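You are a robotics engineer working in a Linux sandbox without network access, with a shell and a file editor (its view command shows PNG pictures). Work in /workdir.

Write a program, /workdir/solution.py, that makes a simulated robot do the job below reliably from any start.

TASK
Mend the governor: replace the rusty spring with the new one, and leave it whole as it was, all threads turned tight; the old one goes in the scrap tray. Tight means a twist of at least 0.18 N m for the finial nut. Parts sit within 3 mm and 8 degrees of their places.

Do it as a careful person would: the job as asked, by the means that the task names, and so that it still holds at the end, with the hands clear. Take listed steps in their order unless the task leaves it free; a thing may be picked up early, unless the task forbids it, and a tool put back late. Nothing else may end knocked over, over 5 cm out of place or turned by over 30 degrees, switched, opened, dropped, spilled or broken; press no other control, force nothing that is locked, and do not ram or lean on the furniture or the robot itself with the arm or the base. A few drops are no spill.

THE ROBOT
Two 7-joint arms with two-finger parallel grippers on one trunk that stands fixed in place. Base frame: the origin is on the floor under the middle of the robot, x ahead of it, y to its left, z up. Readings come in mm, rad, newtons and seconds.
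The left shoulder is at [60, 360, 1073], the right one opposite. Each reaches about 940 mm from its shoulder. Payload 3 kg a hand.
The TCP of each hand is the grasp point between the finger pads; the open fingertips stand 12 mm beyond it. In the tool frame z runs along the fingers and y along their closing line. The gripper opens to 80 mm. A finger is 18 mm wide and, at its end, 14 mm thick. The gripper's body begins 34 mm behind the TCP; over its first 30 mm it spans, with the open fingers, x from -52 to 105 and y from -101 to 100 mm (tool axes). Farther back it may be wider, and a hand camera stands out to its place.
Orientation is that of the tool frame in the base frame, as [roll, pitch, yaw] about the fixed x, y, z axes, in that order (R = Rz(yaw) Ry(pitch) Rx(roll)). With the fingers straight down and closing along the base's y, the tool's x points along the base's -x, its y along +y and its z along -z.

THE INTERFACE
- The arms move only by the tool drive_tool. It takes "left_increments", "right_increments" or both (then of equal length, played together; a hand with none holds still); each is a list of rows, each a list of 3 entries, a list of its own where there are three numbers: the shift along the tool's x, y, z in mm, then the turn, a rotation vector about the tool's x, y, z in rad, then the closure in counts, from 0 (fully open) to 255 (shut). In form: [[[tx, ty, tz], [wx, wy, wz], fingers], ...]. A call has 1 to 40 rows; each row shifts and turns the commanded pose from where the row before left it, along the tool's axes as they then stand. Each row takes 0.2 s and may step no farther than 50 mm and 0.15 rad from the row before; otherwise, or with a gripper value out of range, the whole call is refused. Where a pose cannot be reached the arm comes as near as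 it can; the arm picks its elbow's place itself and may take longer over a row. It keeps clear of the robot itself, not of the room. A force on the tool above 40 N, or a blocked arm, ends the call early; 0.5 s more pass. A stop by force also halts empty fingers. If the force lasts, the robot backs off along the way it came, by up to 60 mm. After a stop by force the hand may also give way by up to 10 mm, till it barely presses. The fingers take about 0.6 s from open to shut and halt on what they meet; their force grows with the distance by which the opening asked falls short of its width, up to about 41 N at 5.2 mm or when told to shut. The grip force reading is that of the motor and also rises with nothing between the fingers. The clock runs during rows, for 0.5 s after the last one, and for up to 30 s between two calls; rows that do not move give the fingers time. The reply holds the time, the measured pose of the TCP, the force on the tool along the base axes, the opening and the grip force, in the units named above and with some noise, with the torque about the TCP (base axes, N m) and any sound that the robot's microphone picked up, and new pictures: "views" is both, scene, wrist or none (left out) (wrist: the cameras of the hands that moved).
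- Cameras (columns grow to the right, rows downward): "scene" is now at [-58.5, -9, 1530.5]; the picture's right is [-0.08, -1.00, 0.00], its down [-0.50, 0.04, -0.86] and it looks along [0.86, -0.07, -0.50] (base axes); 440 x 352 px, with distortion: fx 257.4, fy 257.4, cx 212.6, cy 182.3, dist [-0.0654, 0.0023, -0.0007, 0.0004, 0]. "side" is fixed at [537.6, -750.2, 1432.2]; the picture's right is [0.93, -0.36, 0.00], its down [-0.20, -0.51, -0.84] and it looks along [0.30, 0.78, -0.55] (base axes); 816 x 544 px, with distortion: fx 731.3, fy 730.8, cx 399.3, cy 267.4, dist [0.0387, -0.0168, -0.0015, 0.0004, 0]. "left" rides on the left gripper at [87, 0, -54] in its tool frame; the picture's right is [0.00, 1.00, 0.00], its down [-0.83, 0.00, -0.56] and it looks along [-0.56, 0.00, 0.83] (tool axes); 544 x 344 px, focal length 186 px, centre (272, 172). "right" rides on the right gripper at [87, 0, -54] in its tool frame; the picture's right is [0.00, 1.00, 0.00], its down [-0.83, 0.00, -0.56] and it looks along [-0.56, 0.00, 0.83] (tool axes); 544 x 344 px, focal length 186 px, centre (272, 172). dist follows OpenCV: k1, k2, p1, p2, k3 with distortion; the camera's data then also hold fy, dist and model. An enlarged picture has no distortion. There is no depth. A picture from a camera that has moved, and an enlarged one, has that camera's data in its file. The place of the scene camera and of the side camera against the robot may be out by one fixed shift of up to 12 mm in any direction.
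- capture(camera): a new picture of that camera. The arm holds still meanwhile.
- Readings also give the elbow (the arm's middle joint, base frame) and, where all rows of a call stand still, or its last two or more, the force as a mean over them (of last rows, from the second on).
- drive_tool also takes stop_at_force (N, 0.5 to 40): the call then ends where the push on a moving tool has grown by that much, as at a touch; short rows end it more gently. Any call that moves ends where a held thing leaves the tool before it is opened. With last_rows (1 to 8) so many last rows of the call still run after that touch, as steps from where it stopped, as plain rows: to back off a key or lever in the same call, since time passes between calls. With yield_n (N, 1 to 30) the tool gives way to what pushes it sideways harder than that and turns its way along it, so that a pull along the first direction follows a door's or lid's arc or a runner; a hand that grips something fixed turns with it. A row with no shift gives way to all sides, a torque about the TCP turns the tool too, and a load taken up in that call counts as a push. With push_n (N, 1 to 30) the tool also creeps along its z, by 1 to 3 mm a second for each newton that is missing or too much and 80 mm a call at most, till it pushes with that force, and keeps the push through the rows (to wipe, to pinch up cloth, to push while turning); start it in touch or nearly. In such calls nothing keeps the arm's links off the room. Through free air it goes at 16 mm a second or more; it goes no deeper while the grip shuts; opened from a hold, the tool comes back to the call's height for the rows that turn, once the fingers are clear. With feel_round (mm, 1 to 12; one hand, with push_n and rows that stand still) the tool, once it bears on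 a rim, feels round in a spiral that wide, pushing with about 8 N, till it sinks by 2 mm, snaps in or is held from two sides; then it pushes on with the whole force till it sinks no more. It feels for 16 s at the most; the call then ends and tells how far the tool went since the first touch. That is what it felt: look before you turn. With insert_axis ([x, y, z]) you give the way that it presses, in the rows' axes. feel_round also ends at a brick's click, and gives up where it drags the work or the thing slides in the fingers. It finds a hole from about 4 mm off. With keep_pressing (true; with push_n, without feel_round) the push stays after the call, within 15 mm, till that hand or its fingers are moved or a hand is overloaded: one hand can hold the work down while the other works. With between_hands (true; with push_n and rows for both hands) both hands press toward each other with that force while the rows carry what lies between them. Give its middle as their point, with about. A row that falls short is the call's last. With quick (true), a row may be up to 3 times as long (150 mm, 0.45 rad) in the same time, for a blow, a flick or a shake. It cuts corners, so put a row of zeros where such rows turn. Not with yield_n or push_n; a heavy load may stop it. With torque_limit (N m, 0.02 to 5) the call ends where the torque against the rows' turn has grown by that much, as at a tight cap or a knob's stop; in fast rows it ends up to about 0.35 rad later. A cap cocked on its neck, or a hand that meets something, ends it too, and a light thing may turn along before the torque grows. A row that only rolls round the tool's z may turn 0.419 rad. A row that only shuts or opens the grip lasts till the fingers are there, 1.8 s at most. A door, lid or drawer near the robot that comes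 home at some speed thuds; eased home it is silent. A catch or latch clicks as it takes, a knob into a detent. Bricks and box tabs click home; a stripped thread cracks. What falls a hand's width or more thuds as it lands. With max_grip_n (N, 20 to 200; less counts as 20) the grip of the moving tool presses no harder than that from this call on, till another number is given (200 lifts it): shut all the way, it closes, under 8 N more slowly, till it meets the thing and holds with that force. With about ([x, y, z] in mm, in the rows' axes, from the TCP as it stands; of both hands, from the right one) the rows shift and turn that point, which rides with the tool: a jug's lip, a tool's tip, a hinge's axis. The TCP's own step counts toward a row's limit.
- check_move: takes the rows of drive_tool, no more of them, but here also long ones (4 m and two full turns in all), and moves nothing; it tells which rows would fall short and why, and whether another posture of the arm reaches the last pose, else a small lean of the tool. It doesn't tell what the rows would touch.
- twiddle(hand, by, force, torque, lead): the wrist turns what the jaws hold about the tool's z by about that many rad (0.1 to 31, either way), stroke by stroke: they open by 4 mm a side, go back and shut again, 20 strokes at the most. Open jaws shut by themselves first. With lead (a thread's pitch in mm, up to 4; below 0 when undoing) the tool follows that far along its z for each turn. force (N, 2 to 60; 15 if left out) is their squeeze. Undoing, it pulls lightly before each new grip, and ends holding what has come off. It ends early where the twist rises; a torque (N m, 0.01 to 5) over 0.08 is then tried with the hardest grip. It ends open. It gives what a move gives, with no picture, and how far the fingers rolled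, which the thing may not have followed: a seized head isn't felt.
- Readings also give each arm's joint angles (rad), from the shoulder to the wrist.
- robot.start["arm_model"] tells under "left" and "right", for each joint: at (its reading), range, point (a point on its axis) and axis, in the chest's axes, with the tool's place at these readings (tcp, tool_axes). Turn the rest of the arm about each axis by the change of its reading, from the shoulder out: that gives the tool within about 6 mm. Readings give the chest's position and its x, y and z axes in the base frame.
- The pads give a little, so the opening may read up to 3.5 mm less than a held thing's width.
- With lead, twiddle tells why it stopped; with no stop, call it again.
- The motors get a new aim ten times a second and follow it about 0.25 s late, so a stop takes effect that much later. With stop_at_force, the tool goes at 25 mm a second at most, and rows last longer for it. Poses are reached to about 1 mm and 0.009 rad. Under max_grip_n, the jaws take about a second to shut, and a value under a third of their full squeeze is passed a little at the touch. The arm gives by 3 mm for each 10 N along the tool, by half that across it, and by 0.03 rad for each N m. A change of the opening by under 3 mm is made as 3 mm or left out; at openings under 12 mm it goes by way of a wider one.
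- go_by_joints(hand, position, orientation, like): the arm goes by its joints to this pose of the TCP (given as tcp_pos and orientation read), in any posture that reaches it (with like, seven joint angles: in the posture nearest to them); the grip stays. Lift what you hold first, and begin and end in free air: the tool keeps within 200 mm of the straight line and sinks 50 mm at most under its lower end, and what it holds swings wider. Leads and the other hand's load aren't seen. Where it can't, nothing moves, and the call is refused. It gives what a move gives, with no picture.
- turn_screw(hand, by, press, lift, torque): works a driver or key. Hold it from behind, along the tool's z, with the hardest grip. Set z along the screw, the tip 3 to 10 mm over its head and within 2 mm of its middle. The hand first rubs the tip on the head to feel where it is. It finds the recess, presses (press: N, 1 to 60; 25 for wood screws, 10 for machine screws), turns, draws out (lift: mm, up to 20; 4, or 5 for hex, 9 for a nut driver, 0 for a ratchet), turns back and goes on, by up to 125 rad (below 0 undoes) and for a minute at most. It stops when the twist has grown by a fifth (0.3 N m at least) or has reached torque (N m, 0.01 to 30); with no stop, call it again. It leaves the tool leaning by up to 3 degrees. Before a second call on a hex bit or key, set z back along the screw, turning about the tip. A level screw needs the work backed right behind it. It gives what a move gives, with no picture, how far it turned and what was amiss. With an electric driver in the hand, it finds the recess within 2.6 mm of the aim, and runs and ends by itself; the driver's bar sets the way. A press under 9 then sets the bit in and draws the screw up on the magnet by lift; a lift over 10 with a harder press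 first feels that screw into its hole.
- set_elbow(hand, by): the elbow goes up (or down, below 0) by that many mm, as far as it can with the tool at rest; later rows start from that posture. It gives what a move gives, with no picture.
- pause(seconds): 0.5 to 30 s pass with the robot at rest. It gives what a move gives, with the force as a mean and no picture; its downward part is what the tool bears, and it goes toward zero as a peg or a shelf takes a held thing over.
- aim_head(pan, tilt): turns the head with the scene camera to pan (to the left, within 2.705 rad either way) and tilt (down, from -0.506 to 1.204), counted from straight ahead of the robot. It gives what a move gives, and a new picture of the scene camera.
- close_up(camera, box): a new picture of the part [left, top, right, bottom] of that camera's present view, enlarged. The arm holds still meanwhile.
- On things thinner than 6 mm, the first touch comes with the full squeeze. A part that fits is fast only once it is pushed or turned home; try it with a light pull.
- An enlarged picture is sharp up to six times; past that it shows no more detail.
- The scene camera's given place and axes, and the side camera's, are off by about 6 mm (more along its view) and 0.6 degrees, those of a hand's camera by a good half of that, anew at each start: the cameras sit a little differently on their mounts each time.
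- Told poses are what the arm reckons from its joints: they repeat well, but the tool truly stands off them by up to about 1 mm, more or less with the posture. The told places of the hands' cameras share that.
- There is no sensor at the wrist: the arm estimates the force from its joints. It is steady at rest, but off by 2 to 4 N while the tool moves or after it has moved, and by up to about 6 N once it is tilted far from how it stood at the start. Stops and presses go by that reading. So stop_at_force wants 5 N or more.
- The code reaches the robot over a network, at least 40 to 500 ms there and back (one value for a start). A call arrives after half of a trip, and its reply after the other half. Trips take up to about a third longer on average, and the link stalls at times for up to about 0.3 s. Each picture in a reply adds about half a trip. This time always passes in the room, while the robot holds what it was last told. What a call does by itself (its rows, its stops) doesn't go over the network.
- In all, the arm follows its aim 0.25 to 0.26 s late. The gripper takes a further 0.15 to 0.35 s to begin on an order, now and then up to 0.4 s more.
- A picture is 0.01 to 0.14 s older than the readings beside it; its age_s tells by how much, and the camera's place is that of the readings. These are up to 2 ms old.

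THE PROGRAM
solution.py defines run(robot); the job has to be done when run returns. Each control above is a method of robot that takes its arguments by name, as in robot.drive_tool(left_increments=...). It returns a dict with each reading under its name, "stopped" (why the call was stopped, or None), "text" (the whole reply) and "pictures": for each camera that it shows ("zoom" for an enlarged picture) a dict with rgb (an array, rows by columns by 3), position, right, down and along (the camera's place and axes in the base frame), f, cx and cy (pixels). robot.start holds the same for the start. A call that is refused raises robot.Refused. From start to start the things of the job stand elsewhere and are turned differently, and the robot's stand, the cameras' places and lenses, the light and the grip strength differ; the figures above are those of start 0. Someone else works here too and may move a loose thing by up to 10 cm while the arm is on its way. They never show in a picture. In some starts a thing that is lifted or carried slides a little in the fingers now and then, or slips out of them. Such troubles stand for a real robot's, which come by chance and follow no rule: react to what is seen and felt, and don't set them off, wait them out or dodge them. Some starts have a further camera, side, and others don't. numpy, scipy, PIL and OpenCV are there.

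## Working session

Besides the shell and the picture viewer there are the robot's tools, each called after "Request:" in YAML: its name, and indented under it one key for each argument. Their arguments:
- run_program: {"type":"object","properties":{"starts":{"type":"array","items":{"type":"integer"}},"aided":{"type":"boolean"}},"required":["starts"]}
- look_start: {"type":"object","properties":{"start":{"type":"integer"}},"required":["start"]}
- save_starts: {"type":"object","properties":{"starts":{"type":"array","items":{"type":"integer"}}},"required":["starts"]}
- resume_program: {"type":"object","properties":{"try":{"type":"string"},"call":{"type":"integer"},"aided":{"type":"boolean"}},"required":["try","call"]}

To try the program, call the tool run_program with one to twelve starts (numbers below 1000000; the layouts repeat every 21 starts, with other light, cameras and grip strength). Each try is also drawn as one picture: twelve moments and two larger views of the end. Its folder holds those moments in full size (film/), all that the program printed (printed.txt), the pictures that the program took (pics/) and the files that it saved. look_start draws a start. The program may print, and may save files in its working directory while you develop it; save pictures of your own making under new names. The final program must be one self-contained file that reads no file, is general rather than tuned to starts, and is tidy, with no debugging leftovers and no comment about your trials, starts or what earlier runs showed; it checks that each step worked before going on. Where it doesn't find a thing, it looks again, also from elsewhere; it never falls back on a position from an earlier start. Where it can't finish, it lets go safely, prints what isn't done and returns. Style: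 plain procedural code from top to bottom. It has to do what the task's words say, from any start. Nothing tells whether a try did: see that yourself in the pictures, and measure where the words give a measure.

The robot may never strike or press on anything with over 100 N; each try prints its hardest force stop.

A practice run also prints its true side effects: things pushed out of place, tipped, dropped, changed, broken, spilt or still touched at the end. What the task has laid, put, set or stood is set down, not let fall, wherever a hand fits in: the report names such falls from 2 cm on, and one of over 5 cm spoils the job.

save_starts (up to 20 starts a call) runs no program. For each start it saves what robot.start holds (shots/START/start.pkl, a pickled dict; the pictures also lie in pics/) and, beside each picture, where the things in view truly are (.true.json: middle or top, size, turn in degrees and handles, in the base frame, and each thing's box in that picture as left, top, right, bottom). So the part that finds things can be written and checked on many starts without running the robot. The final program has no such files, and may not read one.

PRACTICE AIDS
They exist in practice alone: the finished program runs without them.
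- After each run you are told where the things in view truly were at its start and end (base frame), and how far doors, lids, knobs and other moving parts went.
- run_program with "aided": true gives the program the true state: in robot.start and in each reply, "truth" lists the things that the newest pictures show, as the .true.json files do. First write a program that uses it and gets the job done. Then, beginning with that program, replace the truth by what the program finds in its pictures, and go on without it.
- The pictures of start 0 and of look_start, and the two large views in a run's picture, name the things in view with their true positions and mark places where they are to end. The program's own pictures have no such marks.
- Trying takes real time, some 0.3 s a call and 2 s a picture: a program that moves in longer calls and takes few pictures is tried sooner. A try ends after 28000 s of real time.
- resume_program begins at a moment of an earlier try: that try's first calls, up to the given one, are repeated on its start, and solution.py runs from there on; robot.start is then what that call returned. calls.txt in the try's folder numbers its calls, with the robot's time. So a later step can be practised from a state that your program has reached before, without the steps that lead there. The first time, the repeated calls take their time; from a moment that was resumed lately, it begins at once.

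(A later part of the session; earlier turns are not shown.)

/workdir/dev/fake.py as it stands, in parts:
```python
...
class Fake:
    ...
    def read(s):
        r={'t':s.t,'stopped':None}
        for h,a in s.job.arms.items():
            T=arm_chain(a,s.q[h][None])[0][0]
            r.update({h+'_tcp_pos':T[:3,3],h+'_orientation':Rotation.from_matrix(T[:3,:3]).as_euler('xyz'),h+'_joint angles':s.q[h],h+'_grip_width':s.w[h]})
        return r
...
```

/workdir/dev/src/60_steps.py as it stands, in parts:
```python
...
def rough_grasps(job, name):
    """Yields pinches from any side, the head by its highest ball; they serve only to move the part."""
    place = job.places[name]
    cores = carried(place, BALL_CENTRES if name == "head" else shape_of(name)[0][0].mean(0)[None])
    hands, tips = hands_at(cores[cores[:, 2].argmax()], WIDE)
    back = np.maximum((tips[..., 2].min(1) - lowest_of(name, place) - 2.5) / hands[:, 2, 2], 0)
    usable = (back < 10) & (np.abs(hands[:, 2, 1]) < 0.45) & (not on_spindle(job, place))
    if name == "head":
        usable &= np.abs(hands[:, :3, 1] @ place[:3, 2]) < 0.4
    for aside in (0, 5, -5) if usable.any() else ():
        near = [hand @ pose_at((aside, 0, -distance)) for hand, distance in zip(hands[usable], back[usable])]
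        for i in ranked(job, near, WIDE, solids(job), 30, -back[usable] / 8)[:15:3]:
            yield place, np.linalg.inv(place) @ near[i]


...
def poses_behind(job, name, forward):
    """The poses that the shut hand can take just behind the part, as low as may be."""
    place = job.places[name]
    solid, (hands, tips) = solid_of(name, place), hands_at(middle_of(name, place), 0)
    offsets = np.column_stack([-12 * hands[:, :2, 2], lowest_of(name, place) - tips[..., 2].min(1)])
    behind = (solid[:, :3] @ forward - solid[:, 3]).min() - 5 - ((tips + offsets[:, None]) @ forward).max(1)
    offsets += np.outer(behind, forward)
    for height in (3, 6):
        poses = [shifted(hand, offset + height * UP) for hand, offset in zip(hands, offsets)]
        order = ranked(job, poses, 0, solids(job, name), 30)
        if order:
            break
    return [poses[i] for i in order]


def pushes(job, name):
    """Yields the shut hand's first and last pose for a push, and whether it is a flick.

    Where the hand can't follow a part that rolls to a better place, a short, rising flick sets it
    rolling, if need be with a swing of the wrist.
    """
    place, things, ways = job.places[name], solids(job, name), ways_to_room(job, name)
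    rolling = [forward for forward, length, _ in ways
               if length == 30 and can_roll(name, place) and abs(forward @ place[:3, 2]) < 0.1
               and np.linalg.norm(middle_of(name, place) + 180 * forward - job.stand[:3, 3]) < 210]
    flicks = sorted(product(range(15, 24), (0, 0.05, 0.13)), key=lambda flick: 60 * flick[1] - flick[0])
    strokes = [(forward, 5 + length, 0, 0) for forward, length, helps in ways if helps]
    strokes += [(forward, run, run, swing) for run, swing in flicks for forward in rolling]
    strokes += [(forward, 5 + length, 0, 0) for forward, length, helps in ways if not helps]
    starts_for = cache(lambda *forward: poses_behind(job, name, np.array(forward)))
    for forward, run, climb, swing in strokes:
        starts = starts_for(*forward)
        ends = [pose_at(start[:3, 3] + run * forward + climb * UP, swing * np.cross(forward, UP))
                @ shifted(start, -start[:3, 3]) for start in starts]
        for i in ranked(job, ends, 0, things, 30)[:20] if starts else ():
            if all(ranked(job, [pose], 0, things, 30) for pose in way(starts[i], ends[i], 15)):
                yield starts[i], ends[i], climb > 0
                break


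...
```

```bash
cd /workdir; python - <<'EOF'
p='dev/src/60_steps.py'; s=open(p).read()
s=s.replace("behind = (solid[:, :3] @ forward - solid[:, 3]).min() - 5 - ((tips","behind = (solid[:, :3] @ forward - solid[:, 3]).min() - 3.5 - ((tips")
s=s.replace("(forward, 5 + length, 0, 0)","(forward, 4 + length, 0, 0)")
open(p,'w').write(s)
p='dev/src/42_fit.py'; s=open(p).read()
s=s.replace('''    if name == "head":
        turns = product(''','''    if name == "head" and views:
        turns = product(''')
open(p,'w').write(s)
EOF
sed -n '/^def lying_pose/,/^def rough_gov/p' dev/src/42_fit.py; dev/mk.sh; awk 'length>120' dev/src/*.py; cp -r dev/src dev/src_v8
```

```text
def lying_pose(name, views, spot):
    """How the thing lies near this spot of the bench, and how well the views bear that out."""
    thing, tumbled = THINGS[name], []
    guesses = [resting(name, spot + 2 * UP, heading, tilt) for tilt in thing.rests
               for heading in range(0, 360 if tilt else thing.period or 1, 20 if thing.period else 30)]
    if name == "head" and views:
        turns = product(range(0, 360, 20), range(15, 170, 15), range(0, 120, 30))
        tumbled = slid_onto_brass(views, [resting(name, spot + 2 * UP, *turn) for turn in turns])[:25]
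        guesses = slid_onto_brass(views, guesses)
    pose, found = best_pose(name, views, guesses, [6, 6, 5, 0, 0, 0.3])
    flat = best_pose(name, views, [shifted(pose, (spot[2] - lowest_of(name, pose)) * UP)], [3, 3, 0, 0, 0, 0.1])
    propped = best_pose(name, views, [pose, *tumbled], [2, 2, 2, 0.15, 0.15, 0.1])
    pose, found = max((flat, 0.12), ((pose, found), 0.08), (propped, 0), key=lambda trial: trial[0][1] + trial[1])[0]
    return right_way_up(views, pose) if name == "head" and found else pose, found


def rough_governor(views, foot):
```

Request:
run_program:
  starts: [105,106,107,108,109,110,111,112,113,114,115,116]
  aided: true

```text
start 105: the program ran to its end; ended at 863 s after 272 calls; force stops 0; side effects: none; picture: runs/074_start105/film.png
truly, at the start (base frame, mm): spring middle [866.0, -128.0, 751.0], turned -88.0 degrees; governor sleeve middle [800.0, -155.0, 850.0], turned -90.0 degrees; three-ball governor head middle [805.0, -155.0, 886.0], turned -90.0 degrees; finial nut middle [800.0, -155.0, 925.0], turned -90.0 degrees; rusty spring middle [800.0, -155.0, 826.0], turned -90.0 degrees; scrap tray top [735.0, -5.0, 744.0], turned -90.0 degrees
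truly, at the end (base frame, mm): spring middle [800.0, -155.0, 826.0], turned -124.0 degrees; governor sleeve middle [800.0, -155.0, 850.0], turned -160.0 degrees; three-ball governor head middle [806.0, -155.0, 886.0], turned -90.0 degrees; finial nut middle [800.0, -155.0, 925.0], turned -105.0 degrees; rusty spring middle [734.0, -13.0, 758.0], turned -92.0 degrees; scrap tray top [735.0, -5.0, 744.0], turned -90.0 degrees
truly, parts that move: brown card box right side turns from 90 (shut) to 0 (open) degrees: 0 at the start, 0 to 0 on the way, 0 at the end; brown card box right back ear turns from 90 (shut) to 0 (open) degrees: 0 at the start, 0 to 0 on the way, 0 at the end; brown card box right front ear turns from 90 (shut) to 0 (open) degrees: -0 at the start, -0 to -0 on the way, -0 at the end; brown card box right lid wing turns from 90 (shut) to 0 (open) degrees: 0 at the start, 0 to 0 on the way, 0 at the end; brown card box inner wall turns from 90 (shut) to 0 (open) degrees: 0 at the start, 0 to 0 on the way, 0 at the end; brown card box front wall turns from 90 (shut) to 0 (open) degrees: -0 at the start, -0 to -0 on the way, -0 at the end
The governor is mended.

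start 106: the program ran to its end; ended at 791 s after 276 calls; force stops 0; side effects: none; picture: runs/074_start106/film.png
truly, at the start (base frame, mm): spring middle [498.0, 7.0, 754.0], turned -159.0 degrees; governor sleeve middle [495.0, -100.0, 850.0], turned -180.0 degrees; three-ball governor head middle [495.0, -105.0, 886.0], turned -180.0 degrees; finial nut middle [495.0, -100.0, 925.0], turned -180.0 degrees; rusty spring middle [495.0, -100.0, 826.0], turned -180.0 degrees; scrap tray top [645.0, -35.0, 744.0], turned -180.0 degrees; leaflet middle [489.0, -432.0, 873.0], turned -178.0 degrees
truly, at the end (base frame, mm): spring middle [495.0, -99.0, 826.0], turned 7.0 degrees; governor sleeve middle [496.0, -100.0, 850.0], turned 128.0 degrees; three-ball governor head middle [495.0, -105.0, 886.0], turned 179.0 degrees; finial nut middle [495.0, -100.0, 925.0], turned -147.0 degrees; rusty spring middle [639.0, -33.0, 758.0], turned -10.0 degrees; scrap tray top [645.0, -35.0, 744.0], turned -180.0 degrees
truly, parts that move: brown card box right side turns from 90 (shut) to 0 (open) degrees: 0 at the start, 0 to 0 on the way, 0 at the end; brown card box right back ear turns from 90 (shut) to 0 (open) degrees: 0 at the start, 0 to 0 on the way, 0 at the end; brown card box right front ear turns from 90 (shut) to 0 (open) degrees: -0 at the start, -0 to -0 on the way, -0 at the end; brown card box right lid wing turns from 90 (shut) to 0 (open) degrees: 0 at the start, 0 to 0 on the way, 0 at the end; brown card box wall top turns from 90 (shut) to 0 (open) degrees: -0 at the start, -0 to -0 on the way, -0 at the end
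The new spring is not in the fingers.
The governor is mended.

start 107: the program ran to its end; ended at 891 s after 325 calls; force stops 0; side effects: none; picture: runs/074_start107/film.png
truly, at the start (base frame, mm): spring middle [413.0, -196.0, 754.0], turned 47.0 degrees; governor sleeve middle [495.0, -150.0, 850.0], turned -180.0 degrees; three-ball governor head middle [495.0, -155.0, 886.0], turned -180.0 degrees; finial nut middle [495.0, -150.0, 925.0], turned -180.0 degrees; rusty spring middle [495.0, -150.0, 826.0], turned -180.0 degrees; scrap tray top [645.0, -85.0, 744.0], turned -180.0 degrees; leaflet middle [502.0, -423.0, 873.0], turned -177.0 degrees
truly, at the end (base frame, mm): spring middle [495.0, -150.0, 826.0], turned 7.0 degrees; governor sleeve middle [495.0, -150.0, 850.0], turned 21.0 degrees; three-ball governor head middle [495.0, -155.0, 886.0], turned 179.0 degrees; finial nut middle [495.0, -150.0, 925.0], turned 98.0 degrees; rusty spring middle [639.0, -84.0, 758.0], turned -68.0 degrees; scrap tray top [645.0, -85.0, 744.0], turned 180.0 degrees
truly, parts that move: brown card box right side turns from 90 (shut) to 0 (open) degrees: 0 at the start, 0 to 0 on the way, 0 at the end; brown card box right back ear turns from 90 (shut) to 0 (open) degrees: 0 at the start, 0 to 0 on the way, 0 at the end; brown card box right front ear turns from 90 (shut) to 0 (open) degrees: -0 at the start, -0 to -0 on the way, -0 at the end; brown card box right lid wing turns from 90 (shut) to 0 (open) degrees: 0 at the start, 0 to 0 on the way, 0 at the end
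The sleeve is not in the fingers.
The new spring is not in the fingers.
The sleeve is not in the fingers.
The governor is mended.

start 108: the program ran to its end; ended at 900 s after 318 calls; force stops 0; side effects: none; picture: runs/074_start108/film.png
truly, at the start (base frame, mm): spring middle [606.0, -161.0, 751.0], turned 32.0 degrees; governor sleeve middle [545.0, -100.0, 850.0], turned -180.0 degrees; three-ball governor head middle [545.0, -105.0, 886.0], turned -180.0 degrees; finial nut middle [545.0, -100.0, 925.0], turned -180.0 degrees; rusty spring middle [545.0, -100.0, 826.0], turned -180.0 degrees; scrap tray top [551.0, 23.0, 744.0], turned 48.0 degrees; leaflet middle [551.0, -426.0, 873.0], turned -177.0 degrees; scrap tray middle [551.0, 23.0, 752.0], turned 48.0 degrees
truly, at the end (base frame, mm): spring middle [545.0, -99.0, 826.0], turned 60.0 degrees; governor sleeve middle [545.0, -100.0, 850.0], turned -170.0 degrees; three-ball governor head middle [544.0, -105.0, 886.0], turned 178.0 degrees; finial nut middle [545.0, -100.0, 925.0], turned 93.0 degrees; rusty spring middle [551.0, 30.0, 758.0], turned 66.0 degrees; scrap tray top [551.0, 23.0, 744.0], turned 48.0 degrees
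truly, parts that move: brown card box right side turns from 90 (shut) to 0 (open) degrees: 0 at the start, 0 to 0 on the way, 0 at the end; brown card box right back ear turns from 90 (shut) to 0 (open) degrees: 0 at the start, 0 to 0 on the way, 0 at the end; brown card box right front ear turns from 90 (shut) to 0 (open) degrees: -0 at the start, -0 to -0 on the way, -0 at the end; brown card box right lid wing turns from 90 (shut) to 0 (open) degrees: 0 at the start, 0 to 0 on the way, 0 at the end
The rusty spring is not in the fingers.
The governor is mended.

start 109: the program ran to its end; ended at 953 s after 327 calls; force stops 0; side effects: none; picture: runs/074_start109/film.png
truly, at the start (base frame, mm): spring middle [656.0, -108.0, 754.0], turned 171.0 degrees; governor sleeve middle [750.0, -5.0, 850.0], turned -90.0 degrees; three-ball governor head middle [755.0, -5.0, 886.0], turned -90.0 degrees; finial nut middle [750.0, -5.0, 925.0], turned -90.0 degrees; rusty spring middle [750.0, -5.0, 826.0], turned -90.0 degrees; scrap tray top [685.0, 145.0, 744.0], turned -90.0 degrees; pressure gauge middle [600.0, 264.0, 749.0], turned -82.0 degrees
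truly, at the end (base frame, mm): spring middle [750.0, -5.0, 826.0], turned 154.0 degrees; governor sleeve middle [750.0, -5.0, 850.0], turned 11.0 degrees; three-ball governor head middle [756.0, -6.0, 886.0], turned -91.0 degrees; finial nut middle [750.0, -5.0, 925.0], turned 30.0 degrees; rusty spring middle [687.0, 137.0, 758.0], turned -98.0 degrees; scrap tray top [685.0, 145.0, 744.0], turned -90.0 degrees
truly, parts that move: brown card box right side turns from 90 (shut) to 0 (open) degrees: 0 at the start, 0 to 0 on the way, 0 at the end; brown card box right back ear turns from 90 (shut) to 0 (open) degrees: 0 at the start, 0 to 0 on the way, 0 at the end; brown card box right front ear turns from 90 (shut) to 0 (open) degrees: -0 at the start, -0 to -0 on the way, -0 at the end; brown card box front wall turns from 90 (shut) to 0 (open) degrees: -0 at the start, -0 to -0 on the way, -0 at the end; brown card box inner wall turns from 90 (shut) to 0 (open) degrees: 0 at the start, 0 to 0 on the way, 0 at the end; brown card box right lid wing turns from 90 (shut) to 0 (open) degrees: 0 at the start, 0 to 0 on the way, 0 at the end
The head is not in the fingers.
The nut is not in the fingers.
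The governor is mended.

start 110: the program ran to its end; ended at 1317 s after 517 calls; force stops 0; side effects: none; picture: runs/074_start110/film.png
truly, at the start (base frame, mm): spring middle [463.0, -26.0, 754.0], turned -175.0 degrees; governor sleeve middle [545.0, -200.0, 850.0], turned -180.0 degrees; three-ball governor head middle [545.0, -205.0, 886.0], turned -180.0 degrees; finial nut middle [545.0, -200.0, 925.0], turned -180.0 degrees; rusty spring middle [545.0, -200.0, 826.0], turned -180.0 degrees; scrap tray top [695.0, -135.0, 744.0], turned -180.0 degrees; leaflet middle [556.0, -454.0, 873.0], turned -178.0 degrees
truly, at the end (base frame, mm): spring middle [545.0, -200.0, 826.0], turned 179.0 degrees; governor sleeve middle [545.0, -200.0, 850.0], turned -179.0 degrees; three-ball governor head middle [545.0, -205.0, 886.0], turned -177.0 degrees; finial nut middle [545.0, -200.0, 925.0], turned -72.0 degrees; rusty spring middle [687.0, -133.0, 758.0], turned -46.0 degrees; scrap tray top [695.0, -135.0, 744.0], turned -180.0 degrees
truly, parts that move: brown card box right side turns from 90 (shut) to 0 (open) degrees: 0 at the start, 0 to 0 on the way, 0 at the end; brown card box right back ear turns from 90 (shut) to 0 (open) degrees: 0 at the start, 0 to 0 on the way, 0 at the end; brown card box right front ear turns from 90 (shut) to 0 (open) degrees: -0 at the start, -0 to -0 on the way, -0 at the end; brown card box inner wall turns from 90 (shut) to 0 (open) degrees: 0 at the start, 0 to 0 on the way, 0 at the end; brown card box right lid wing turns from 90 (shut) to 0 (open) degrees: 0 at the start, 0 to 0 on the way, 0 at the end; brown card box wall top turns from 90 (shut) to 0 (open) degrees: -0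 at the start, -0 to -0 on the way, -0 at the end
The head is not in the fingers.
The head is not in the fingers.
The nut is not in the fingers.
The governor is mended.

start 111: the program ran to its end; ended at 777 s after 247 calls; force stops 0; side effects: none; picture: runs/074_start111/film.png
truly, at the start (base frame, mm): spring middle [473.0, 2.0, 754.0], turned -69.0 degrees; governor sleeve middle [545.0, -50.0, 850.0], turned -180.0 degrees; three-ball governor head middle [545.0, -55.0, 886.0], turned -180.0 degrees; finial nut middle [545.0, -50.0, 925.0], turned -180.0 degrees; rusty spring middle [545.0, -50.0, 826.0], turned -180.0 degrees; scrap tray top [695.0, 15.0, 744.0], turned -180.0 degrees; leaflet middle [546.0, -268.0, 873.0], turned -179.0 degrees; scrap tray middle [695.0, 15.0, 752.0], turned -180.0 degrees
truly, at the end (base frame, mm): spring middle [545.0, -50.0, 826.0], turned -147.0 degrees; governor sleeve middle [545.0, -50.0, 850.0], turned -40.0 degrees; three-ball governor head middle [545.0, -55.0, 886.0], turned 178.0 degrees; finial nut middle [545.0, -50.0, 925.0], turned -173.0 degrees; rusty spring middle [691.0, 16.0, 758.0], turned -41.0 degrees; scrap tray top [695.0, 15.0, 744.0], turned 180.0 degrees
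truly, parts that move: brown card box right side turns from 90 (shut) to 0 (open) degrees: 0 at the start, 0 to 0 on the way, 0 at the end; brown card box right back ear turns from 90 (shut) to 0 (open) degrees: 0 at the start, 0 to 0 on the way, 0 at the end; brown card box right front ear turns from 90 (shut) to 0 (open) degrees: -0 at the start, -0 to -0 on the way, -0 at the end; brown card box right lid wing turns from 90 (shut) to 0 (open) degrees: 0 at the start, 0 to 0 on the way, 0 at the end; brown card box inner wall turns from 90 (shut) to 0 (open) degrees: 0 at the start, 0 to 0 on the way, 0 at the end
The governor is mended.

start 112: the program ran to its end; ended at 799 s after 250 calls; force stops 0; side effects: none; picture: runs/074_start112/film.png
truly, at the start (base frame, mm): spring middle [633.0, -200.0, 754.0], turned 123.0 degrees; governor sleeve middle [545.0, -100.0, 850.0], turned -180.0 degrees; three-ball governor head middle [545.0, -105.0, 886.0], turned -180.0 degrees; finial nut middle [545.0, -100.0, 925.0], turned -180.0 degrees; rusty spring middle [545.0, -100.0, 826.0], turned -180.0 degrees; scrap tray top [695.0, -35.0, 744.0], turned -180.0 degrees; leaflet middle [550.0, -414.0, 873.0], turned -176.0 degrees; scrap tray middle [695.0, -35.0, 752.0], turned -180.0 degrees
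truly, at the end (base frame, mm): spring middle [546.0, -100.0, 826.0], turned 128.0 degrees; governor sleeve middle [545.0, -100.0, 850.0], turned 19.0 degrees; three-ball governor head middle [545.0, -105.0, 886.0], turned 180.0 degrees; finial nut middle [545.0, -100.0, 925.0], turned -18.0 degrees; rusty spring middle [686.0, -35.0, 758.0], turned 102.0 degrees; scrap tray top [695.0, -35.0, 744.0], turned 180.0 degrees
truly, parts that move: brown card box right side turns from 90 (shut) to 0 (open) degrees: 0 at the start, 0 to 0 on the way, 0 at the end; brown card box right back ear turns from 90 (shut) to 0 (open) degrees: 0 at the start, 0 to 0 on the way, 0 at the end; brown card box right front ear turns from 90 (shut) to 0 (open) degrees: -0 at the start, -0 to -0 on the way, -0 at the end; brown card box right lid wing turns from 90 (shut) to 0 (open) degrees: 0 at the start, 0 to 0 on the way, 0 at the end
The governor is mended.

start 113: the program ran to its end; ended at 906 s after 286 calls; force stops 0; side effects: none; picture: runs/074_start113/film.png
truly, at the start (base frame, mm): spring middle [695.0, -99.0, 754.0], turned -64.0 degrees; governor sleeve middle [750.0, -5.0, 850.0], turned -90.0 degrees; three-ball governor head middle [755.0, -5.0, 886.0], turned -90.0 degrees; finial nut middle [750.0, -5.0, 925.0], turned -90.0 degrees; rusty spring middle [750.0, -5.0, 826.0], turned -90.0 degrees; scrap tray top [685.0, 145.0, 744.0], turned -90.0 degrees; pressure gauge middle [600.0, 264.0, 749.0], turned -82.0 degrees; peg board middle [715.0, -160.0, 750.0], turned -90.0 degrees; steam whistle middle [691.0, 263.0, 749.0], turned -100.0 degrees; brown card box right front ear middle [630.0, 352.0, 741.0], turned to -0.0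 degrees (shut 90.0, open 0.0); brown card box right side middle [720.0, 352.0, 741.0], turned to 0.0 degrees (shut 90.0, open 0.0)
truly, at the end (base frame, mm): spring middle [750.0, -5.0, 826.0], turned -103.0 degrees; governor sleeve middle [750.0, -5.0, 850.0], turned -66.0 degrees; three-ball governor head middle [755.0, -5.0, 886.0], turned -93.0 degrees; finial nut middle [750.0, -5.0, 925.0], turned 71.0 degrees; rusty spring middle [683.0, 135.0, 758.0], turned -102.0 degrees; scrap tray top [685.0, 145.0, 744.0], turned -90.0 degrees
truly, parts that move: brown card box right front ear turns from 90 (shut) to 0 (open) degrees: -0 at the start, -0 to -0 on the way, -0 at the end; brown card box right side turns from 90 (shut) to 0 (open) degrees: 0 at the start, 0 to 0 on the way, 0 at the end; brown card box right back ear turns from 90 (shut) to 0 (open) degrees: 0 at the start, 0 to 0 on the way, 0 at the end; brown card box inner wall turns from 90 (shut) to 0 (open) degrees: 0 at the start, 0 to 0 on the way, 0 at the end; brown card box right lid wing turns from 90 (shut) to 0 (open) degrees: 0 at the start, 0 to 0 on the way, 0 at the end
The governor is mended.

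start 114: the program ran to its end; ended at 773 s after 288 calls; force stops 0; side effects: none; picture: runs/074_start114/film.png
truly, at the start (base frame, mm): spring middle [777.0, 5.0, 754.0], turned -65.0 degrees; governor sleeve middle [750.0, -105.0, 850.0], turned -90.0 degrees; three-ball governor head middle [755.0, -105.0, 886.0], turned -90.0 degrees; finial nut middle [750.0, -105.0, 925.0], turned -90.0 degrees; rusty spring middle [750.0, -105.0, 826.0], turned -90.0 degrees; scrap tray top [614.0, -129.0, 744.0], turned -6.0 degrees; peg board middle [715.0, -260.0, 750.0], turned -90.0 degrees; scrap tray middle [614.0, -129.0, 752.0], turned -6.0 degrees; pressure gauge middle [600.0, 164.0, 749.0], turned -82.0 degrees; steam whistle middle [691.0, 164.0, 749.0], turned -100.0 degrees
truly, at the end (base frame, mm): spring middle [750.0, -105.0, 826.0], turned -63.0 degrees; governor sleeve middle [750.0, -105.0, 850.0], turned 161.0 degrees; three-ball governor head middle [755.0, -105.0, 886.0], turned -91.0 degrees; finial nut middle [750.0, -105.0, 925.0], turned 13.0 degrees; rusty spring middle [620.0, -134.0, 758.0], turned 97.0 degrees; scrap tray top [614.0, -129.0, 744.0], turned -6.0 degrees
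truly, parts that move: brown card box right side turns from 90 (shut) to 0 (open) degrees: 0 at the start, 0 to 0 on the way, 0 at the end; brown card box right back ear turns from 90 (shut) to 0 (open) degrees: 0 at the start, 0 to 0 on the way, 0 at the end; brown card box right front ear turns from 90 (shut) to 0 (open) degrees: -0 at the start, -0 to -0 on the way, -0 at the end; brown card box wall top turns from 90 (shut) to 0 (open) degrees: -0 at the start, -0 to -0 on the way, -0 at the end; brown card box right lid wing turns from 90 (shut) to 0 (open) degrees: 0 at the start, 0 to 0 on the way, 0 at the end; brown card box inner wall turns from 90 (shut) to 0 (open) degrees: 0 at the start, 0 to 0 on the way, 0 at the end; brown card box front wall turns from 90 (shut) to 0 (open) degrees: -0 at the start, -0 to -0 on the way, -0 at the end
The governor is mended.

start 115: the program ran to its end; ended at 876 s after 277 calls; force stops 0; side effects: none; picture: runs/074_start115/film.png
truly, at the start (base frame, mm): spring middle [459.0, -171.0, 754.0], turned -156.0 degrees; governor sleeve middle [545.0, -100.0, 850.0], turned -180.0 degrees; three-ball governor head middle [545.0, -105.0, 886.0], turned -180.0 degrees; finial nut middle [545.0, -100.0, 925.0], turned -180.0 degrees; rusty spring middle [545.0, -100.0, 826.0], turned -180.0 degrees; scrap tray top [577.0, 3.0, 744.0], turned -95.0 degrees; leaflet middle [546.0, -339.0, 873.0], turned -178.0 degrees; scrap tray middle [577.0, 3.0, 752.0], turned -95.0 degrees
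truly, at the end (base frame, mm): spring middle [545.0, -100.0, 826.0], turned -126.0 degrees; governor sleeve middle [545.0, -100.0, 850.0], turned 91.0 degrees; three-ball governor head middle [545.0, -105.0, 886.0], turned 178.0 degrees; finial nut middle [545.0, -100.0, 925.0], turned -133.0 degrees; rusty spring middle [576.0, 9.0, 758.0], turned -90.0 degrees; scrap tray top [577.0, 3.0, 744.0], turned -95.0 degrees
truly, parts that move: brown card box right side turns from 90 (shut) to 0 (open) degrees: 0 at the start, 0 to 0 on the way, 0 at the end; brown card box right back ear turns from 90 (shut) to 0 (open) degrees: 0 at the start, 0 to 0 on the way, 0 at the end; brown card box right front ear turns from 90 (shut) to 0 (open) degrees: -0 at the start, -0 to -0 on the way, -0 at the end; brown card box right lid wing turns from 90 (shut) to 0 (open) degrees: 0 at the start, 0 to 0 on the way, 0 at the end; brown card box front wall turns from 90 (shut) to 0 (open) degrees: -0 at the start, -0 to -0 on the way, -0 at the end; brown card box wall top turns from 90 (shut) to 0 (open) degrees: -0 at the start, -0 to -0 on the way, -0 at the end
The governor is mended.

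start 116: the program ran to its end; ended at 726 s after 236 calls; force stops 0; side effects: none; picture: runs/074_start116/film.png
truly, at the start (base frame, mm): spring middle [245.0, -103.0, 754.0], turned 144.0 degrees; governor sleeve middle [445.0, -200.0, 850.0], turned -180.0 degrees; three-ball governor head middle [445.0, -205.0, 886.0], turned -180.0 degrees; finial nut middle [445.0, -200.0, 925.0], turned -180.0 degrees; rusty spring middle [445.0, -200.0, 826.0], turned -180.0 degrees; scrap tray top [402.0, -85.0, 744.0], turned 6.0 degrees; leaflet middle [446.0, -492.0, 873.0], turned -178.0 degrees; pressure gauge middle [714.0, -50.0, 749.0], turned -172.0 degrees
truly, at the end (base frame, mm): spring middle [445.0, -200.0, 826.0], turned 44.0 degrees; governor sleeve middle [445.0, -199.0, 850.0], turned 130.0 degrees; three-ball governor head middle [445.0, -205.0, 886.0], turned 179.0 degrees; finial nut middle [445.0, -200.0, 925.0], turned -59.0 degrees; rusty spring middle [397.0, -83.0, 758.0], turned -30.0 degrees; scrap tray top [402.0, -85.0, 744.0], turned 6.0 degrees
truly, parts that move: brown card box right side turns from 90 (shut) to 0 (open) degrees: 0 at the start, 0 to 0 on the way, 0 at the end; brown card box right back ear turns from 90 (shut) to 0 (open) degrees: 0 at the start, 0 to 0 on the way, 0 at the end; brown card box right front ear turns from 90 (shut) to 0 (open) degrees: -0 at the start, -0 to -0 on the way, -0 at the end; brown card box inner wall turns from 90 (shut) to 0 (open) degrees: 0 at the start, 0 to 0 on the way, 0 at the end; brown card box right lid wing turns from 90 (shut) to 0 (open) degrees: 0 at the start, 0 to 0 on the way, 0 at the end; brown card box wall top turns from 90 (shut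) to 0 (open) degrees: -0 at the start, -0 to -0 on the way, -0 at the end
The governor is mended.
```

```bash
cd /workdir; for r in runs/074_start{105,110,113}; do echo $r; grep -B1 -A9 " tighten$" $r/log.txt | grep -E "twiddle|= tighten" | cut -c1-260 | sed 's/.hand.: .[a-z]*., //; s/tcp.*| //' | tail -6; done; echo; grep -E "bring|find |pick |nudge|set_down|left the tool|travel failed" runs/074_start110/log.txt | grep -v "= " | cut -c1-110 | head -70
```

```text
runs/074_start105
 712.9 #255          > twiddle {'by': 12.5, 'lead': 1.25, 'force': 22, 'torque': 0.2} fingers rolled: 12.497 strokes: 5 
 769.5 #257          > twiddle {'by': 12.5, 'lead': 1.25, 'force': 22, 'torque': 0.2} fingers rolled: 12.497 strokes: 6 
 820.7 #259          > twiddle {'by': 12.5, 'lead': 1.25, 'force': 22, 'torque': 0.2} fingers rolled: 10.228 strokes: 6 stopped: the twist at the wrist rose to the torque asked for 
 835.9 #262          > twiddle {'by': 0.6, 'lead': 1.25, 'force': 60, 'torque': 0.27999999999999997} fingers rolled: 0.017 strokes: 2 stopped: the twist at the wrist rose to the torque asked 
 850.9 #265          > twiddle {'by': 0.3, 'lead': 1.25, 'force': 60, 'torque': 0.2} fingers rolled: 0.017 strokes: 2 stopped: the twist at the wrist rose to the torque asked for 
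 853.1 #267        = tighten True cpu 0.1
runs/074_start110
1152.8 #500          > twiddle {'by': 12.5, 'lead': 1.25, 'force': 22, 'torque': 0.2} fingers rolled: 12.497 strokes: 6 
1206.5 #502          > twiddle {'by': 12.5, 'lead': 1.25, 'force': 22, 'torque': 0.2} fingers rolled: 12.497 strokes: 6 
1270.3 #504          > twiddle {'by': 12.5, 'lead': 1.25, 'force': 22, 'torque': 0.2} fingers rolled: 11.24 strokes: 8 stopped: the twist at the wrist rose to the torque asked for 
1286.0 #507          > twiddle {'by': 0.6, 'lead': 1.25, 'force': 60, 'torque': 0.27999999999999997} fingers rolled: 0.017 strokes: 2 stopped: the twist at the wrist rose to the torque aske
1302.3 #510          > twiddle {'by': 0.3, 'lead': 1.25, 'force': 60, 'torque': 0.2} fingers rolled: 0.017 strokes: 2 stopped: the twist at the wrist rose to the torque asked for 
1304.9 #512        = tighten True cpu 0.2
runs/074_start113
 750.3 #269          > twiddle {'by': 12.5, 'lead': 1.25, 'force': 22, 'torque': 0.2} fingers rolled: 12.497 strokes: 5 
 807.2 #271          > twiddle {'by': 12.5, 'lead': 1.25, 'force': 22, 'torque': 0.2} fingers rolled: 12.497 strokes: 6 
 859.9 #273          > twiddle {'by': 12.5, 'lead': 1.25, 'force': 22, 'torque': 0.2} fingers rolled: 10.489 strokes: 6 stopped: the twist at the wrist rose to the torque asked for 
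 876.7 #276          > twiddle {'by': 0.6, 'lead': 1.25, 'force': 60, 'torque': 0.27999999999999997} fingers rolled: 0.262 strokes: 2 stopped: the twist at the wrist rose to the torque asked 
 892.6 #279          > twiddle {'by': 0.3, 'lead': 1.25, 'force': 60, 'torque': 0.2} fingers rolled: 0.0 strokes: 2 stopped: the twist at the wrist rose to the torque asked for 
 895.1 #281        = tighten True cpu 0.1

  39.1 # 33  find tray
  49.2 # 39  find new spring
  59.1 # 45  bring nut bench
  59.1 # 45    pick nut
 292.8 # 61    set_down
 306.9 # 70  bring head bench
 306.9 # 70    pick head
 323.6 # 78    set_down
 338.0 # 87  bring sleeve bench
 338.0 # 87    pick sleeve
 357.2 # 96    set_down
 372.3 #105  bring rusty spring tray
 372.3 #105    pick rusty spring
 401.2 #119      set_down
 415.0 #127    find rusty spring
 447.0 #146  bring new spring spindle
 447.0 #146    pick new spring
 491.8 #167  bring sleeve spindle
 491.8 #167    pick sleeve
 527.0 #185  bring head spindle
 527.0 #185    pick head
 546.8 #197          > drive_tool {} tcp [503.9 -97.6 930.5] w 0.0 F [-0.8  0.2 -0.7] | heard: thud stopped in
 546.8 #197          travel failed to [ 545.7 -199.8  990. ] dump 2 tcp [503.9 -97.6 930.5] tilt 0 head 168 q 
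 548.3 #198    find head
 576.6 #216    pick head
 602.7 #225    set_down
 615.6 #233    find head
 644.0 #252    pick head
 657.6 #260    find head
 688.3 #279    pick head
 703.4 #288    set_down
 721.3 #298    find head
 754.2 #317    pick head
 773.1 #327    find head
 805.1 #347    pick head
 820.5 #356    set_down
 842.8 #365    find head
 878.6 #386    pick head
 895.9 #396    set_down
 915.0 #405    find head
 950.2 #426    pick head
1015.1 #451  bring nut spindle
1015.1 #451    pick nut
1035.7 #460        > drive_tool {'stop_at_force': 15} tcp [586.2 -97.4 785.1] w 0.0 F [-1.2  0.3  0.1] | stopp
1037.4 #461    find nut
1073.4 #483    pick nut
```

```bash
cd /workdir; grep -c "= tighten True" runs/07[24]*/log.txt | tr '\n' ' '; grep -l "tighten False" runs/07[24]*/log.txt; grep -h "heard" runs/07[24]*/log.txt | sed 's/.*heard/heard/; s/stopped.*//' | sort | uniq -c; grep -h "elbow out" runs/07[24]*/log.txt | wc -l; grep -E "fit[0-9]+ .* found 0\.[0-5]" runs/07[24]*/log.txt | cut -c1-170 | head -40
```

```text
runs/072_start100/log.txt:1 runs/072_start104/log.txt:1 runs/072_start85/log.txt:1 runs/072_start86/log.txt:1 runs/072_start87/log.txt:1 runs/072_start88/log.txt:1 runs/072_start89/log.txt:1 runs/072_start90/log.txt:1 runs/072_start92/log.txt:1 runs/072_start93/log.txt:1 runs/072_start95/log.txt:1 runs/072_start97/log.txt:1 runs/074_start105/log.txt:1 runs/074_start106/log.txt:1 runs/074_start107/log.txt:1 runs/074_start108/log.txt:1 runs/074_start109/log.txt:1 runs/074_start110/log.txt:1 runs/074_start111/log.txt:1 runs/074_start112/log.txt:1 runs/074_start113/log.txt:1 runs/074_start114/log.txt:1 runs/074_start115/log.txt:1 runs/074_start116/log.txt:1       3 heard: thud 
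1
runs/072_start100/log.txt: 402.9 #146        fit16 rusty spring found 0.46 mid [611.1  89.9 753. ] tilt 0.0 moved [-0.  -0.5  0. ] | err [ 0.1 -1.1 -5. ] true tilt 0 yaw 
runs/072_start100/log.txt: 437.4 #167          fit20 new spring found 0.59 mid [749.9  94.  949.4] tilt 0.7 moved [-0.  -0.1 -0.1] | err [-0.1 -1.  -0.6] true tilt 0 yaw 
runs/072_start104/log.txt:  51.3 # 44      fit5 new spring found 0.43 mid [659.1  31.9 753.1] tilt 0.0 moved [-0.  -0.1  0. ] | err [ 0.1 -0.1 -8.9] true tilt 0 yaw 94.0
runs/072_start104/log.txt: 397.5 #145        fit16 rusty spring found 0.53 mid [637.  161.6 753.1] tilt 0.0 moved [-0.9 -1.3  0. ] | err [-0.  -1.4 -4.9] true tilt 0 yaw 
runs/072_start85/log.txt: 405.8 #148        fit16 rusty spring found 0.55 mid [639.6 -35.1 753.8] tilt 0.0 moved [ 0.  -0.4  0. ] | err [-0.4 -1.1 -4.2] true tilt 0 yaw -
runs/072_start86/log.txt: 468.2 #148        fit16 rusty spring found 0.55 mid [640.1 -79.9 753.5] tilt 0.0 moved [ 0.7 -0.   0. ] | err [ 0.1  0.1 -4.5] true tilt 0 yaw -
runs/072_start87/log.txt: 527.1 #167        fit17 rusty spring found 0.52 mid [551.5  31.3 753.8] tilt 0.0 moved [ 1.  -0.8  0. ] | err [ 0.5 -0.7 -4.2] true tilt 0 yaw 4
runs/072_start88/log.txt: 438.9 #148        fit16 rusty spring found 0.48 mid [687.1 138.8 753. ] tilt 0.0 moved [0.2 0.3 0. ] | err [ 1.1 -0.2 -5. ] true tilt 0 yaw -100
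runs/072_start88/log.txt: 571.1 #218        fit27 nut found 0.00 mid [565.5 -47.1 752.6] tilt 0.5 moved [-0.  0.  0.] | err [-7.5 50.9 -0.4] true tilt 0 yaw 28.0
runs/072_start89/log.txt: 404.5 #146        fit16 rusty spring found 0.45 mid [ 690.8 -136.   753.4] tilt 0.0 moved [0.5 0.3 0. ] | err [-0.2 -0.  -4.6] true tilt 0 yaw -
runs/072_start90/log.txt: 416.1 #150        fit16 rusty spring found 0.53 mid [688.4  15.7 753.5] tilt 0.0 moved [-0.4 -1.1  0. ] | err [ 0.4 -1.3 -4.5] true tilt 0 yaw -
runs/072_start90/log.txt: 507.7 #206          fit25 head found 0.59 mid [545.4 -48.9 963.1] tilt 0.8 moved [-0.  -0.   0.5] | err [0.4 6.1 0.1] true tilt 1 yaw 180.0
runs/072_start92/log.txt: 294.9 # 67          fit7 nut found 0.58 mid [586.7 -61.6 782.3] tilt 0.2 moved [-0.8 -0.7  0.8] | err [-0.3 -0.6 -0.7] true tilt 0 yaw 40.0
runs/072_start92/log.txt: 439.2 #149        fit17 rusty spring found 0.43 mid [687.  136.6 752. ] tilt 0.0 moved [0.1 0.3 0. ] | err [ 1.  -2.4 -6. ] true tilt 0 yaw -99.
runs/072_start92/log.txt: 585.8 #228          fit29 nut found 0.55 mid [750.8  -7.1 947. ] tilt 0.3 moved [ 0.3 -0.1 -0. ] | err [ 0.8 -1.1 -2. ] true tilt 1 yaw 20.0
runs/072_start93/log.txt: 398.0 #147        fit16 rusty spring found 0.47 mid [ 620.3 -130.4  752.5] tilt 0.0 moved [-0.4  0.   0. ] | err [ 0.3  0.6 -5.5] true tilt 0 ya
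runs/072_start93/log.txt: 486.0 #201          fit25 head found 0.55 mid [ 749.9 -105.3  961.2] tilt 0.2 moved [ 0.4 -0.7 -0.6] | err [-5.1 -0.3  1.2] true tilt 0 yaw -90.
runs/072_start95/log.txt: 417.0 #146        fit16 rusty spring found 0.55 mid [394.9 -84.5 752.9] tilt 0.0 moved [0.4 0.2 0. ] | err [-0.1 -0.5 -5.1] true tilt 0 yaw -76.
runs/072_start97/log.txt: 480.2 #166        fit16 rusty spring found 0.00 mid [592.  -33.6 752.8] tilt 90.0 moved [ 0.   0.  -2.7] | err [ -7.  -40.6  -5.2] true tilt 0 y
runs/072_start97/log.txt: 480.2 #166        fit17 rusty spring found 0.00 mid [592.  -33.6 750.8] tilt 90.0 moved [-0. -0.  0.] | err [ -7.  -40.6  -7.2] true tilt 0 yaw 
runs/072_start97/log.txt: 480.2 #166        fit18 rusty spring found 0.00 mid [592.  -33.6 752.9] tilt 90.0 moved [0. 0. 0.] | err [ -7.  -40.6  -5.1] true tilt 0 yaw -60
runs/072_start97/log.txt: 492.7 #173        fit19 rusty spring found 0.41 mid [ 712.9 -208.2  752. ] tilt 90.0 moved [ 3.9 -3.6 -3.6] | err [ 113.9 -215.2   -6. ] true ti
runs/072_start97/log.txt: 492.7 #173        fit20 rusty spring found 0.44 mid [ 712.9 -208.5  750.8] tilt 90.0 moved [-0.  -0.2  0. ] | err [ 113.9 -215.5   -7.2] true ti
runs/072_start97/log.txt: 492.7 #173        fit21 rusty spring found 0.43 mid [ 712.9 -208.3  752. ] tilt 92.3 moved [-0.  -0.   0.1] | err [ 113.9 -215.3   -6. ] true ti
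runs/072_start97/log.txt: 503.3 #179        fit22 rusty spring found 0.03 mid [ 829.4 -112.8  753.9] tilt 90.0 moved [-5.5 -4.2 -1.6] | err [ 230.4 -119.8   -4.1] true ti
runs/072_start97/log.txt: 503.3 #179        fit23 rusty spring found 0.02 mid [ 829.  -113.1  750.8] tilt 90.0 moved [-0.5 -0.4  0. ] | err [ 230.  -120.1   -7.2] true ti
runs/072_start97/log.txt: 503.3 #179        fit24 rusty spring found 0.03 mid [ 829.5 -112.9  753.9] tilt 90.2 moved [ 0.  -0.1  0. ] | err [ 230.5 -119.9   -4.1] true ti
runs/072_start97/log.txt: 539.4 #201        fit26 rusty spring found 0.52 mid [599.5   7.9 753.5] tilt 0.0 moved [0.9 0.1 0. ] | err [ 0.5  0.9 -4.5] true tilt 0 yaw -60.
runs/074_start105/log.txt: 422.4 #149        fit16 rusty spring found 0.48 mid [734.  -13.2 753.5] tilt 0.0 moved [-0.3 -0.4  0. ] | err [-0.  -0.2 -4.5] true tilt 0 yaw 
runs/074_start105/log.txt: 552.6 #191          fit22 new spring found 0.58 mid [ 800.9 -156.   950.3] tilt 0.3 moved [-0.2  0.1 -0.2] | err [-0.1  0.   0.3] true tilt 179
runs/074_start105/log.txt: 647.4 #248          fit32 nut found 0.50 mid [ 799.9 -155.8  948.9] tilt 0.4 moved [-0.1 -0.1 -0.2] | err [-1.1 -0.8 -0.1] true tilt 0 yaw -123
runs/074_start106/log.txt: 418.2 #148        fit16 rusty spring found 0.45 mid [638.7 -32.6 752.5] tilt 0.0 moved [-0.  -0.1  0. ] | err [-0.3  0.4 -5.5] true tilt 0 yaw 
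runs/074_start107/log.txt: 480.3 #170        fit17 rusty spring found 0.48 mid [639.  -83.5 753.4] tilt 0.0 moved [ 0.2 -0.1  0. ] | err [ 0.   0.5 -4.6] true tilt 0 yaw 
runs/074_start108/log.txt: 466.9 #165        fit17 rusty spring found 0.50 mid [550.5  30.  753.4] tilt 0.0 moved [-0.2 -0.   0. ] | err [-0.5 -0.  -4.6] true tilt 0 yaw 
runs/074_start108/log.txt: 493.2 #180        fit19 new spring found 0.54 mid [ 605.3 -163.2  750.6] tilt 90.0 moved [-1.1 -2.1 -0. ] | err [-0.7 -2.2 -0.4] true tilt 90 y
runs/074_start108/log.txt: 508.7 #190          fit20 new spring found 0.49 mid [ 454.8 -142.3  777.9] tilt 87.4 moved [ 0.  -0.6 -2.7] | err [ 0.8 -1.3 -2.1] true tilt 89
runs/074_start108/log.txt: 619.8 #253          fit29 sleeve found 0.36 mid [544.6 -97.3 945.6] tilt 1.1 moved [0.  1.9 0.2] | err [ 0.6 -0.3 -0.4] true tilt 4 yaw -170.0
runs/074_start108/log.txt: 619.8 #253          fit30 sleeve found 0.53 mid [544.6 -95.3 946.3] tilt 17.6 moved [-0.  -3.1 -2. ] | err [0.6 1.7 0.3] true tilt 4 yaw -170.0
runs/074_start109/log.txt: 298.6 # 67          fit7 nut found 0.59 mid [563.9 -49.3 780.8] tilt 0.2 moved [-0.2 -0.1  0. ] | err [-1.1 -0.3 -2.2] true tilt 0 yaw 25.0
runs/074_start109/log.txt: 298.6 # 67          fit8 nut found 0.58 mid [563.5 -49.7 780.3] tilt 4.9 moved [-0.  -0.  -0.8] | err [-1.5 -0.7 -2.7] true tilt 0 yaw 25.0
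```

```bash
cd /workdir; sed -n '/bring head spindle/,/bring nut spindle/p' runs/074_start110/log.txt | grep -vE "drive_tool \{'stop_at_force': 6|carry$|lower$" | cut -c1-215 | sed 's/  */ /g; s/moved \[[^]]*\]//; s/q \[[^]]*\]//' | awk '/fit/{c++; buf=$0; next} {if(buf){print buf; buf=""}; print}' | head -90
```

```text
 527.0 #185 bring head spindle
 527.0 #185 pick head
 535.8 #191 fit24 head found 0.94 mid [503.2 -97.9 767.2] tilt 0.1  | err [4.2 3.1 1.2] true tilt 0 yaw 138.0
 543.8 #195 = pick held head tcp [503.1 -96.9 824.9] tilt 0 head 168  w 23.3 g 34.8 cpu 0.4
 543.8 #195 put_on_spindle head
 546.8 #197 > drive_tool {} tcp [503.9 -97.6 930.5] w 0.0 F [-0.8 0.2 -0.7] | heard: thud stopped in row 6 (left hand): the held thing left the tool 
 546.8 #197 travel failed to [ 545.7 -199.8 990. ] dump 2 tcp [503.9 -97.6 930.5] tilt 0 head 168  w 0.0 g 25.2
 548.3 #198 = carry None tcp [503.9 -97.7 930.6] tilt 0 head 168  w 40.0 g 0.1 cpu 0.4
 548.3 #198 find head
 576.6 #216 fit27 head found 0.96 mid [ 502.5 -152.1 763.6] tilt 96.2  | err [ 5.5 -1.1 3.6] true tilt 96 yaw -168.0
 576.6 #216 pick head
 594.2 #221 fit28 head found 0.96 mid [ 502.8 -152. 763.5] tilt 96.2  | err [ 5.8 -1. 3.5] true tilt 96 yaw -168.0
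 602.7 #225 = pick held head tcp [ 502.6 -147.8 821.2] tilt 32 head -105  w 18.1 g 34.9 cpu 9.1
 602.7 #225 set_down
 608.8 #230 = carry goal [491.4 -36.1 766.2] tcp [492.1 -57.2 821.9] tilt 32 head -107  w 18.1 g 34.7 cpu 0.5
 612.4 #231 = lower 0.0 cpu 0.0
 615.6 #233 find head
 644.0 #252 fit31 head found 0.97 mid [490.4 -70.5 760.8] tilt 111.0  | err [ 5.4 -2.5 2.8] true tilt 111 yaw -148.0
 644.0 #252 pick head
 651.5 #257 fit32 head found 0.95 mid [489.8 -70.6 761.5] tilt 111.0  | err [ 4.8 -2.6 3.5] true tilt 111 yaw -148.0
 655.9 #259 > drive_tool {'stop_at_force': 8} tcp [490.1 -92.2 766. ] w 39.2 F [-0.6 1.2 0.3] | stopped in row 8 (left hand): touch; the commanded pose now lies on the row's line, as far along as the tool g
 657.6 #260 = pick held None tcp [489.8 -92.7 810.7] tilt 31 head 90  w 39.2 g 0.1 cpu 0.4
 657.6 #260 find head
 688.3 #279 fit35 head found 0.99 mid [490.2 -70.1 760.8] tilt 111.0  | err [ 5.2 -2.1 2.8] true tilt 111 yaw -148.0
 688.3 #279 pick head
 695.2 #284 fit36 head found 0.96 mid [489.8 -70.6 761.5] tilt 111.0  | err [ 4.8 -2.6 3.5] true tilt 111 yaw -148.0
 703.4 #288 = pick held head tcp [489.5 -92.1 787.9] tilt 21 head 90  w 23.3 g 34.8 cpu 0.3
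 703.4 #288 set_down
 706.5 #289 > set_elbow {'hand': 'left', 'by': 5.280975122617065} tcp [489.4 -92. 788.2] w 23.3 F [ 0.2 -0.6 -2.5] | [ 201.1 114.9 1236.9]
 712.8 #294 fit37 head found 0.88 mid [599.7 -14. 793. ] tilt 58.0  | err [3.7 4. 3. ] true tilt 58 yaw 169.0
 714.5 #295 = carry goal [588.1 5.5 752.3] tcp [607.9 -28. 811.6] tilt 28 head 120  w 23.3 g 35.2 cpu 2.0
 718.2 #296 = lower 0.0 cpu 0.0
 721.3 #298 find head
 754.2 #317 fit40 head found 0.95 mid [594.8 -6.7 759.9] tilt 116.8  | err [-1.2 11.3 -2.1] true tilt 63 yaw 172.0
 754.2 #317 pick head
 763.6 #322 fit41 head found 0.98 mid [600.6 -16. 765.3] tilt 63.2  | err [4.6 2. 3.3] true tilt 63 yaw 172.0
 771.7 #326 = pick held head tcp [610.2 -33.2 809.7] tilt 7 head -59  w 17.8 g 34.8 cpu 0.3
 773.1 #327 find head
 780.6 #332 > set_elbow {'hand': 'left', 'by': 16.760449417589143} tcp [ 499.8 -147.9 1041. ] w 40.0 F [-0.2 0.2 0.1] | [ 221. 233.9 1327.9]
 805.1 #347 fit44 head found 0.95 mid [616.8 -38.7 761.3] tilt 110.8  | err [5.8 0.3 3.3] true tilt 111 yaw -126.0
 805.1 #347 pick head
 812.5 #352 fit45 head found 0.96 mid [616.3 -39. 761.5] tilt 111.0  | err [ 5.3 -0. 3.5] true tilt 111 yaw -126.0
 820.5 #356 = pick held head tcp [623.9 -58.6 787.9] tilt 21 head 112  w 23.3 g 35.3 cpu 0.4
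 820.5 #356 set_down
 834.4 #361 fit46 head found 0.79 mid [ 468. -290.1 792.1] tilt 59.5  | err [ 3. -4.1 3.1] true tilt 59 yaw 80.0
 836.1 #362 = carry goal [ 486.9 -278.7 752.3] tcp [ 453.7 -297.8 810.5] tilt 29 head 30  w 23.3 g 35.2 cpu 3.1
 839.6 #363 = lower 0.6 cpu 0.0
 842.8 #365 find head
 878.6 #386 fit49 head found 0.96 mid [ 466.8 -291. 765.3] tilt 63.4  | err [ 2.8 -4. 3.3] true tilt 63 yaw 82.0
 878.6 #386 pick head
 883.7 #388 > set_elbow {'hand': 'left', 'by': 27.372747038639545} tcp [ 442. -249. 845.3] w 39.2 F [-1. 0.6 0.1] | [ 252. 146. 1227.8]
 888.0 #392 fit50 head found 0.94 mid [ 466.7 -291.1 765.3] tilt 63.4  | err [ 2.7 -4.1 3.3] true tilt 63 yaw 82.0
 895.9 #396 = pick held head tcp [ 452.8 -299.3 808.5] tilt 26 head 31  w 23.3 g 34.8 cpu 0.5
 895.9 #396 set_down
 906.8 #401 fit51 head found 0.98 mid [ 479.5 -120.8 795. ] tilt 61.0  | err [4.5 0.2 3. ] true tilt 60 yaw 139.0
 908.5 #402 = carry goal [479.4 -99.5 752.3] tcp [ 480.3 -137.9 811. ] tilt 31 head 90  w 23.3 g 34.7 cpu 2.5
 911.9 #403 = lower 0.0 cpu 0.0
 915.0 #405 find head
 950.2 #426 fit54 head found 0.96 mid [ 478.8 -113.2 759.9] tilt 117.0  | err [ 4.8 10.8 -2.1] true tilt 63 yaw 143.0
 950.2 #426 pick head
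 955.2 #428 > set_elbow {'hand': 'left', 'by': 22.180382433974046} tcp [ 503.7 -125.2 845.7] w 39.2 F [0.5 0.1 0.6] | [ 260.9 205.1 1278.9]
 961.5 #433 fit55 head found 0.96 mid [ 479. -123.5 765.3] tilt 63.0  | err [5. 0.5 3.3] true tilt 63 yaw 143.0
 969.5 #437 = pick held head tcp [ 480. -140.3 808.7] tilt 17 head -89  w 23.3 g 34.4 cpu 0.3
 969.5 #437 put_on_spindle head
 976.9 #441 fit57 head found 0.53 mid [ 545.5 -199.2 963.5] tilt 3.1  | err [-1.5 5.8 8.5] true tilt 3 yaw -177.0
 978.8 #442 = carry goal [ 545.4 -200. 861. ] tcp [ 541.4 -197.8 983.7] tilt 80 head -30  w 23.3 g 34.9 cpu 0.5
 986.3 #445 = lower 21.8 cpu 0.0
1005.7 #446 > drive_tool {'push_n': 8, 'feel_round': 4} tcp [ 539.5 -197.2 913.3] w 23.3 F [-3.4 5.2 9.9] | the left tool went since the first touch: [-0.3, -0.4, -1.0] 
1007.1 #447 = lower 5.8 cpu 0.0
1011.7 #448 > drive_tool {'push_n': 8, 'feel_round': 4} tcp [ 539. -196.3 913.3] w 23.3 F [-0.2 1.2 2.2] | the left tool went since the first touch: [-0.5, 0.9, -0.1] stopped in row 3 (left hand): it sank
1015.1 #451 fit58 head found 0.89 mid [ 544.2 -199.4 887.7] tilt 0.0  | err [-0.8 5.6 1.7] true tilt 0 yaw -176.0
1015.1 #451 bring nut spindle
```

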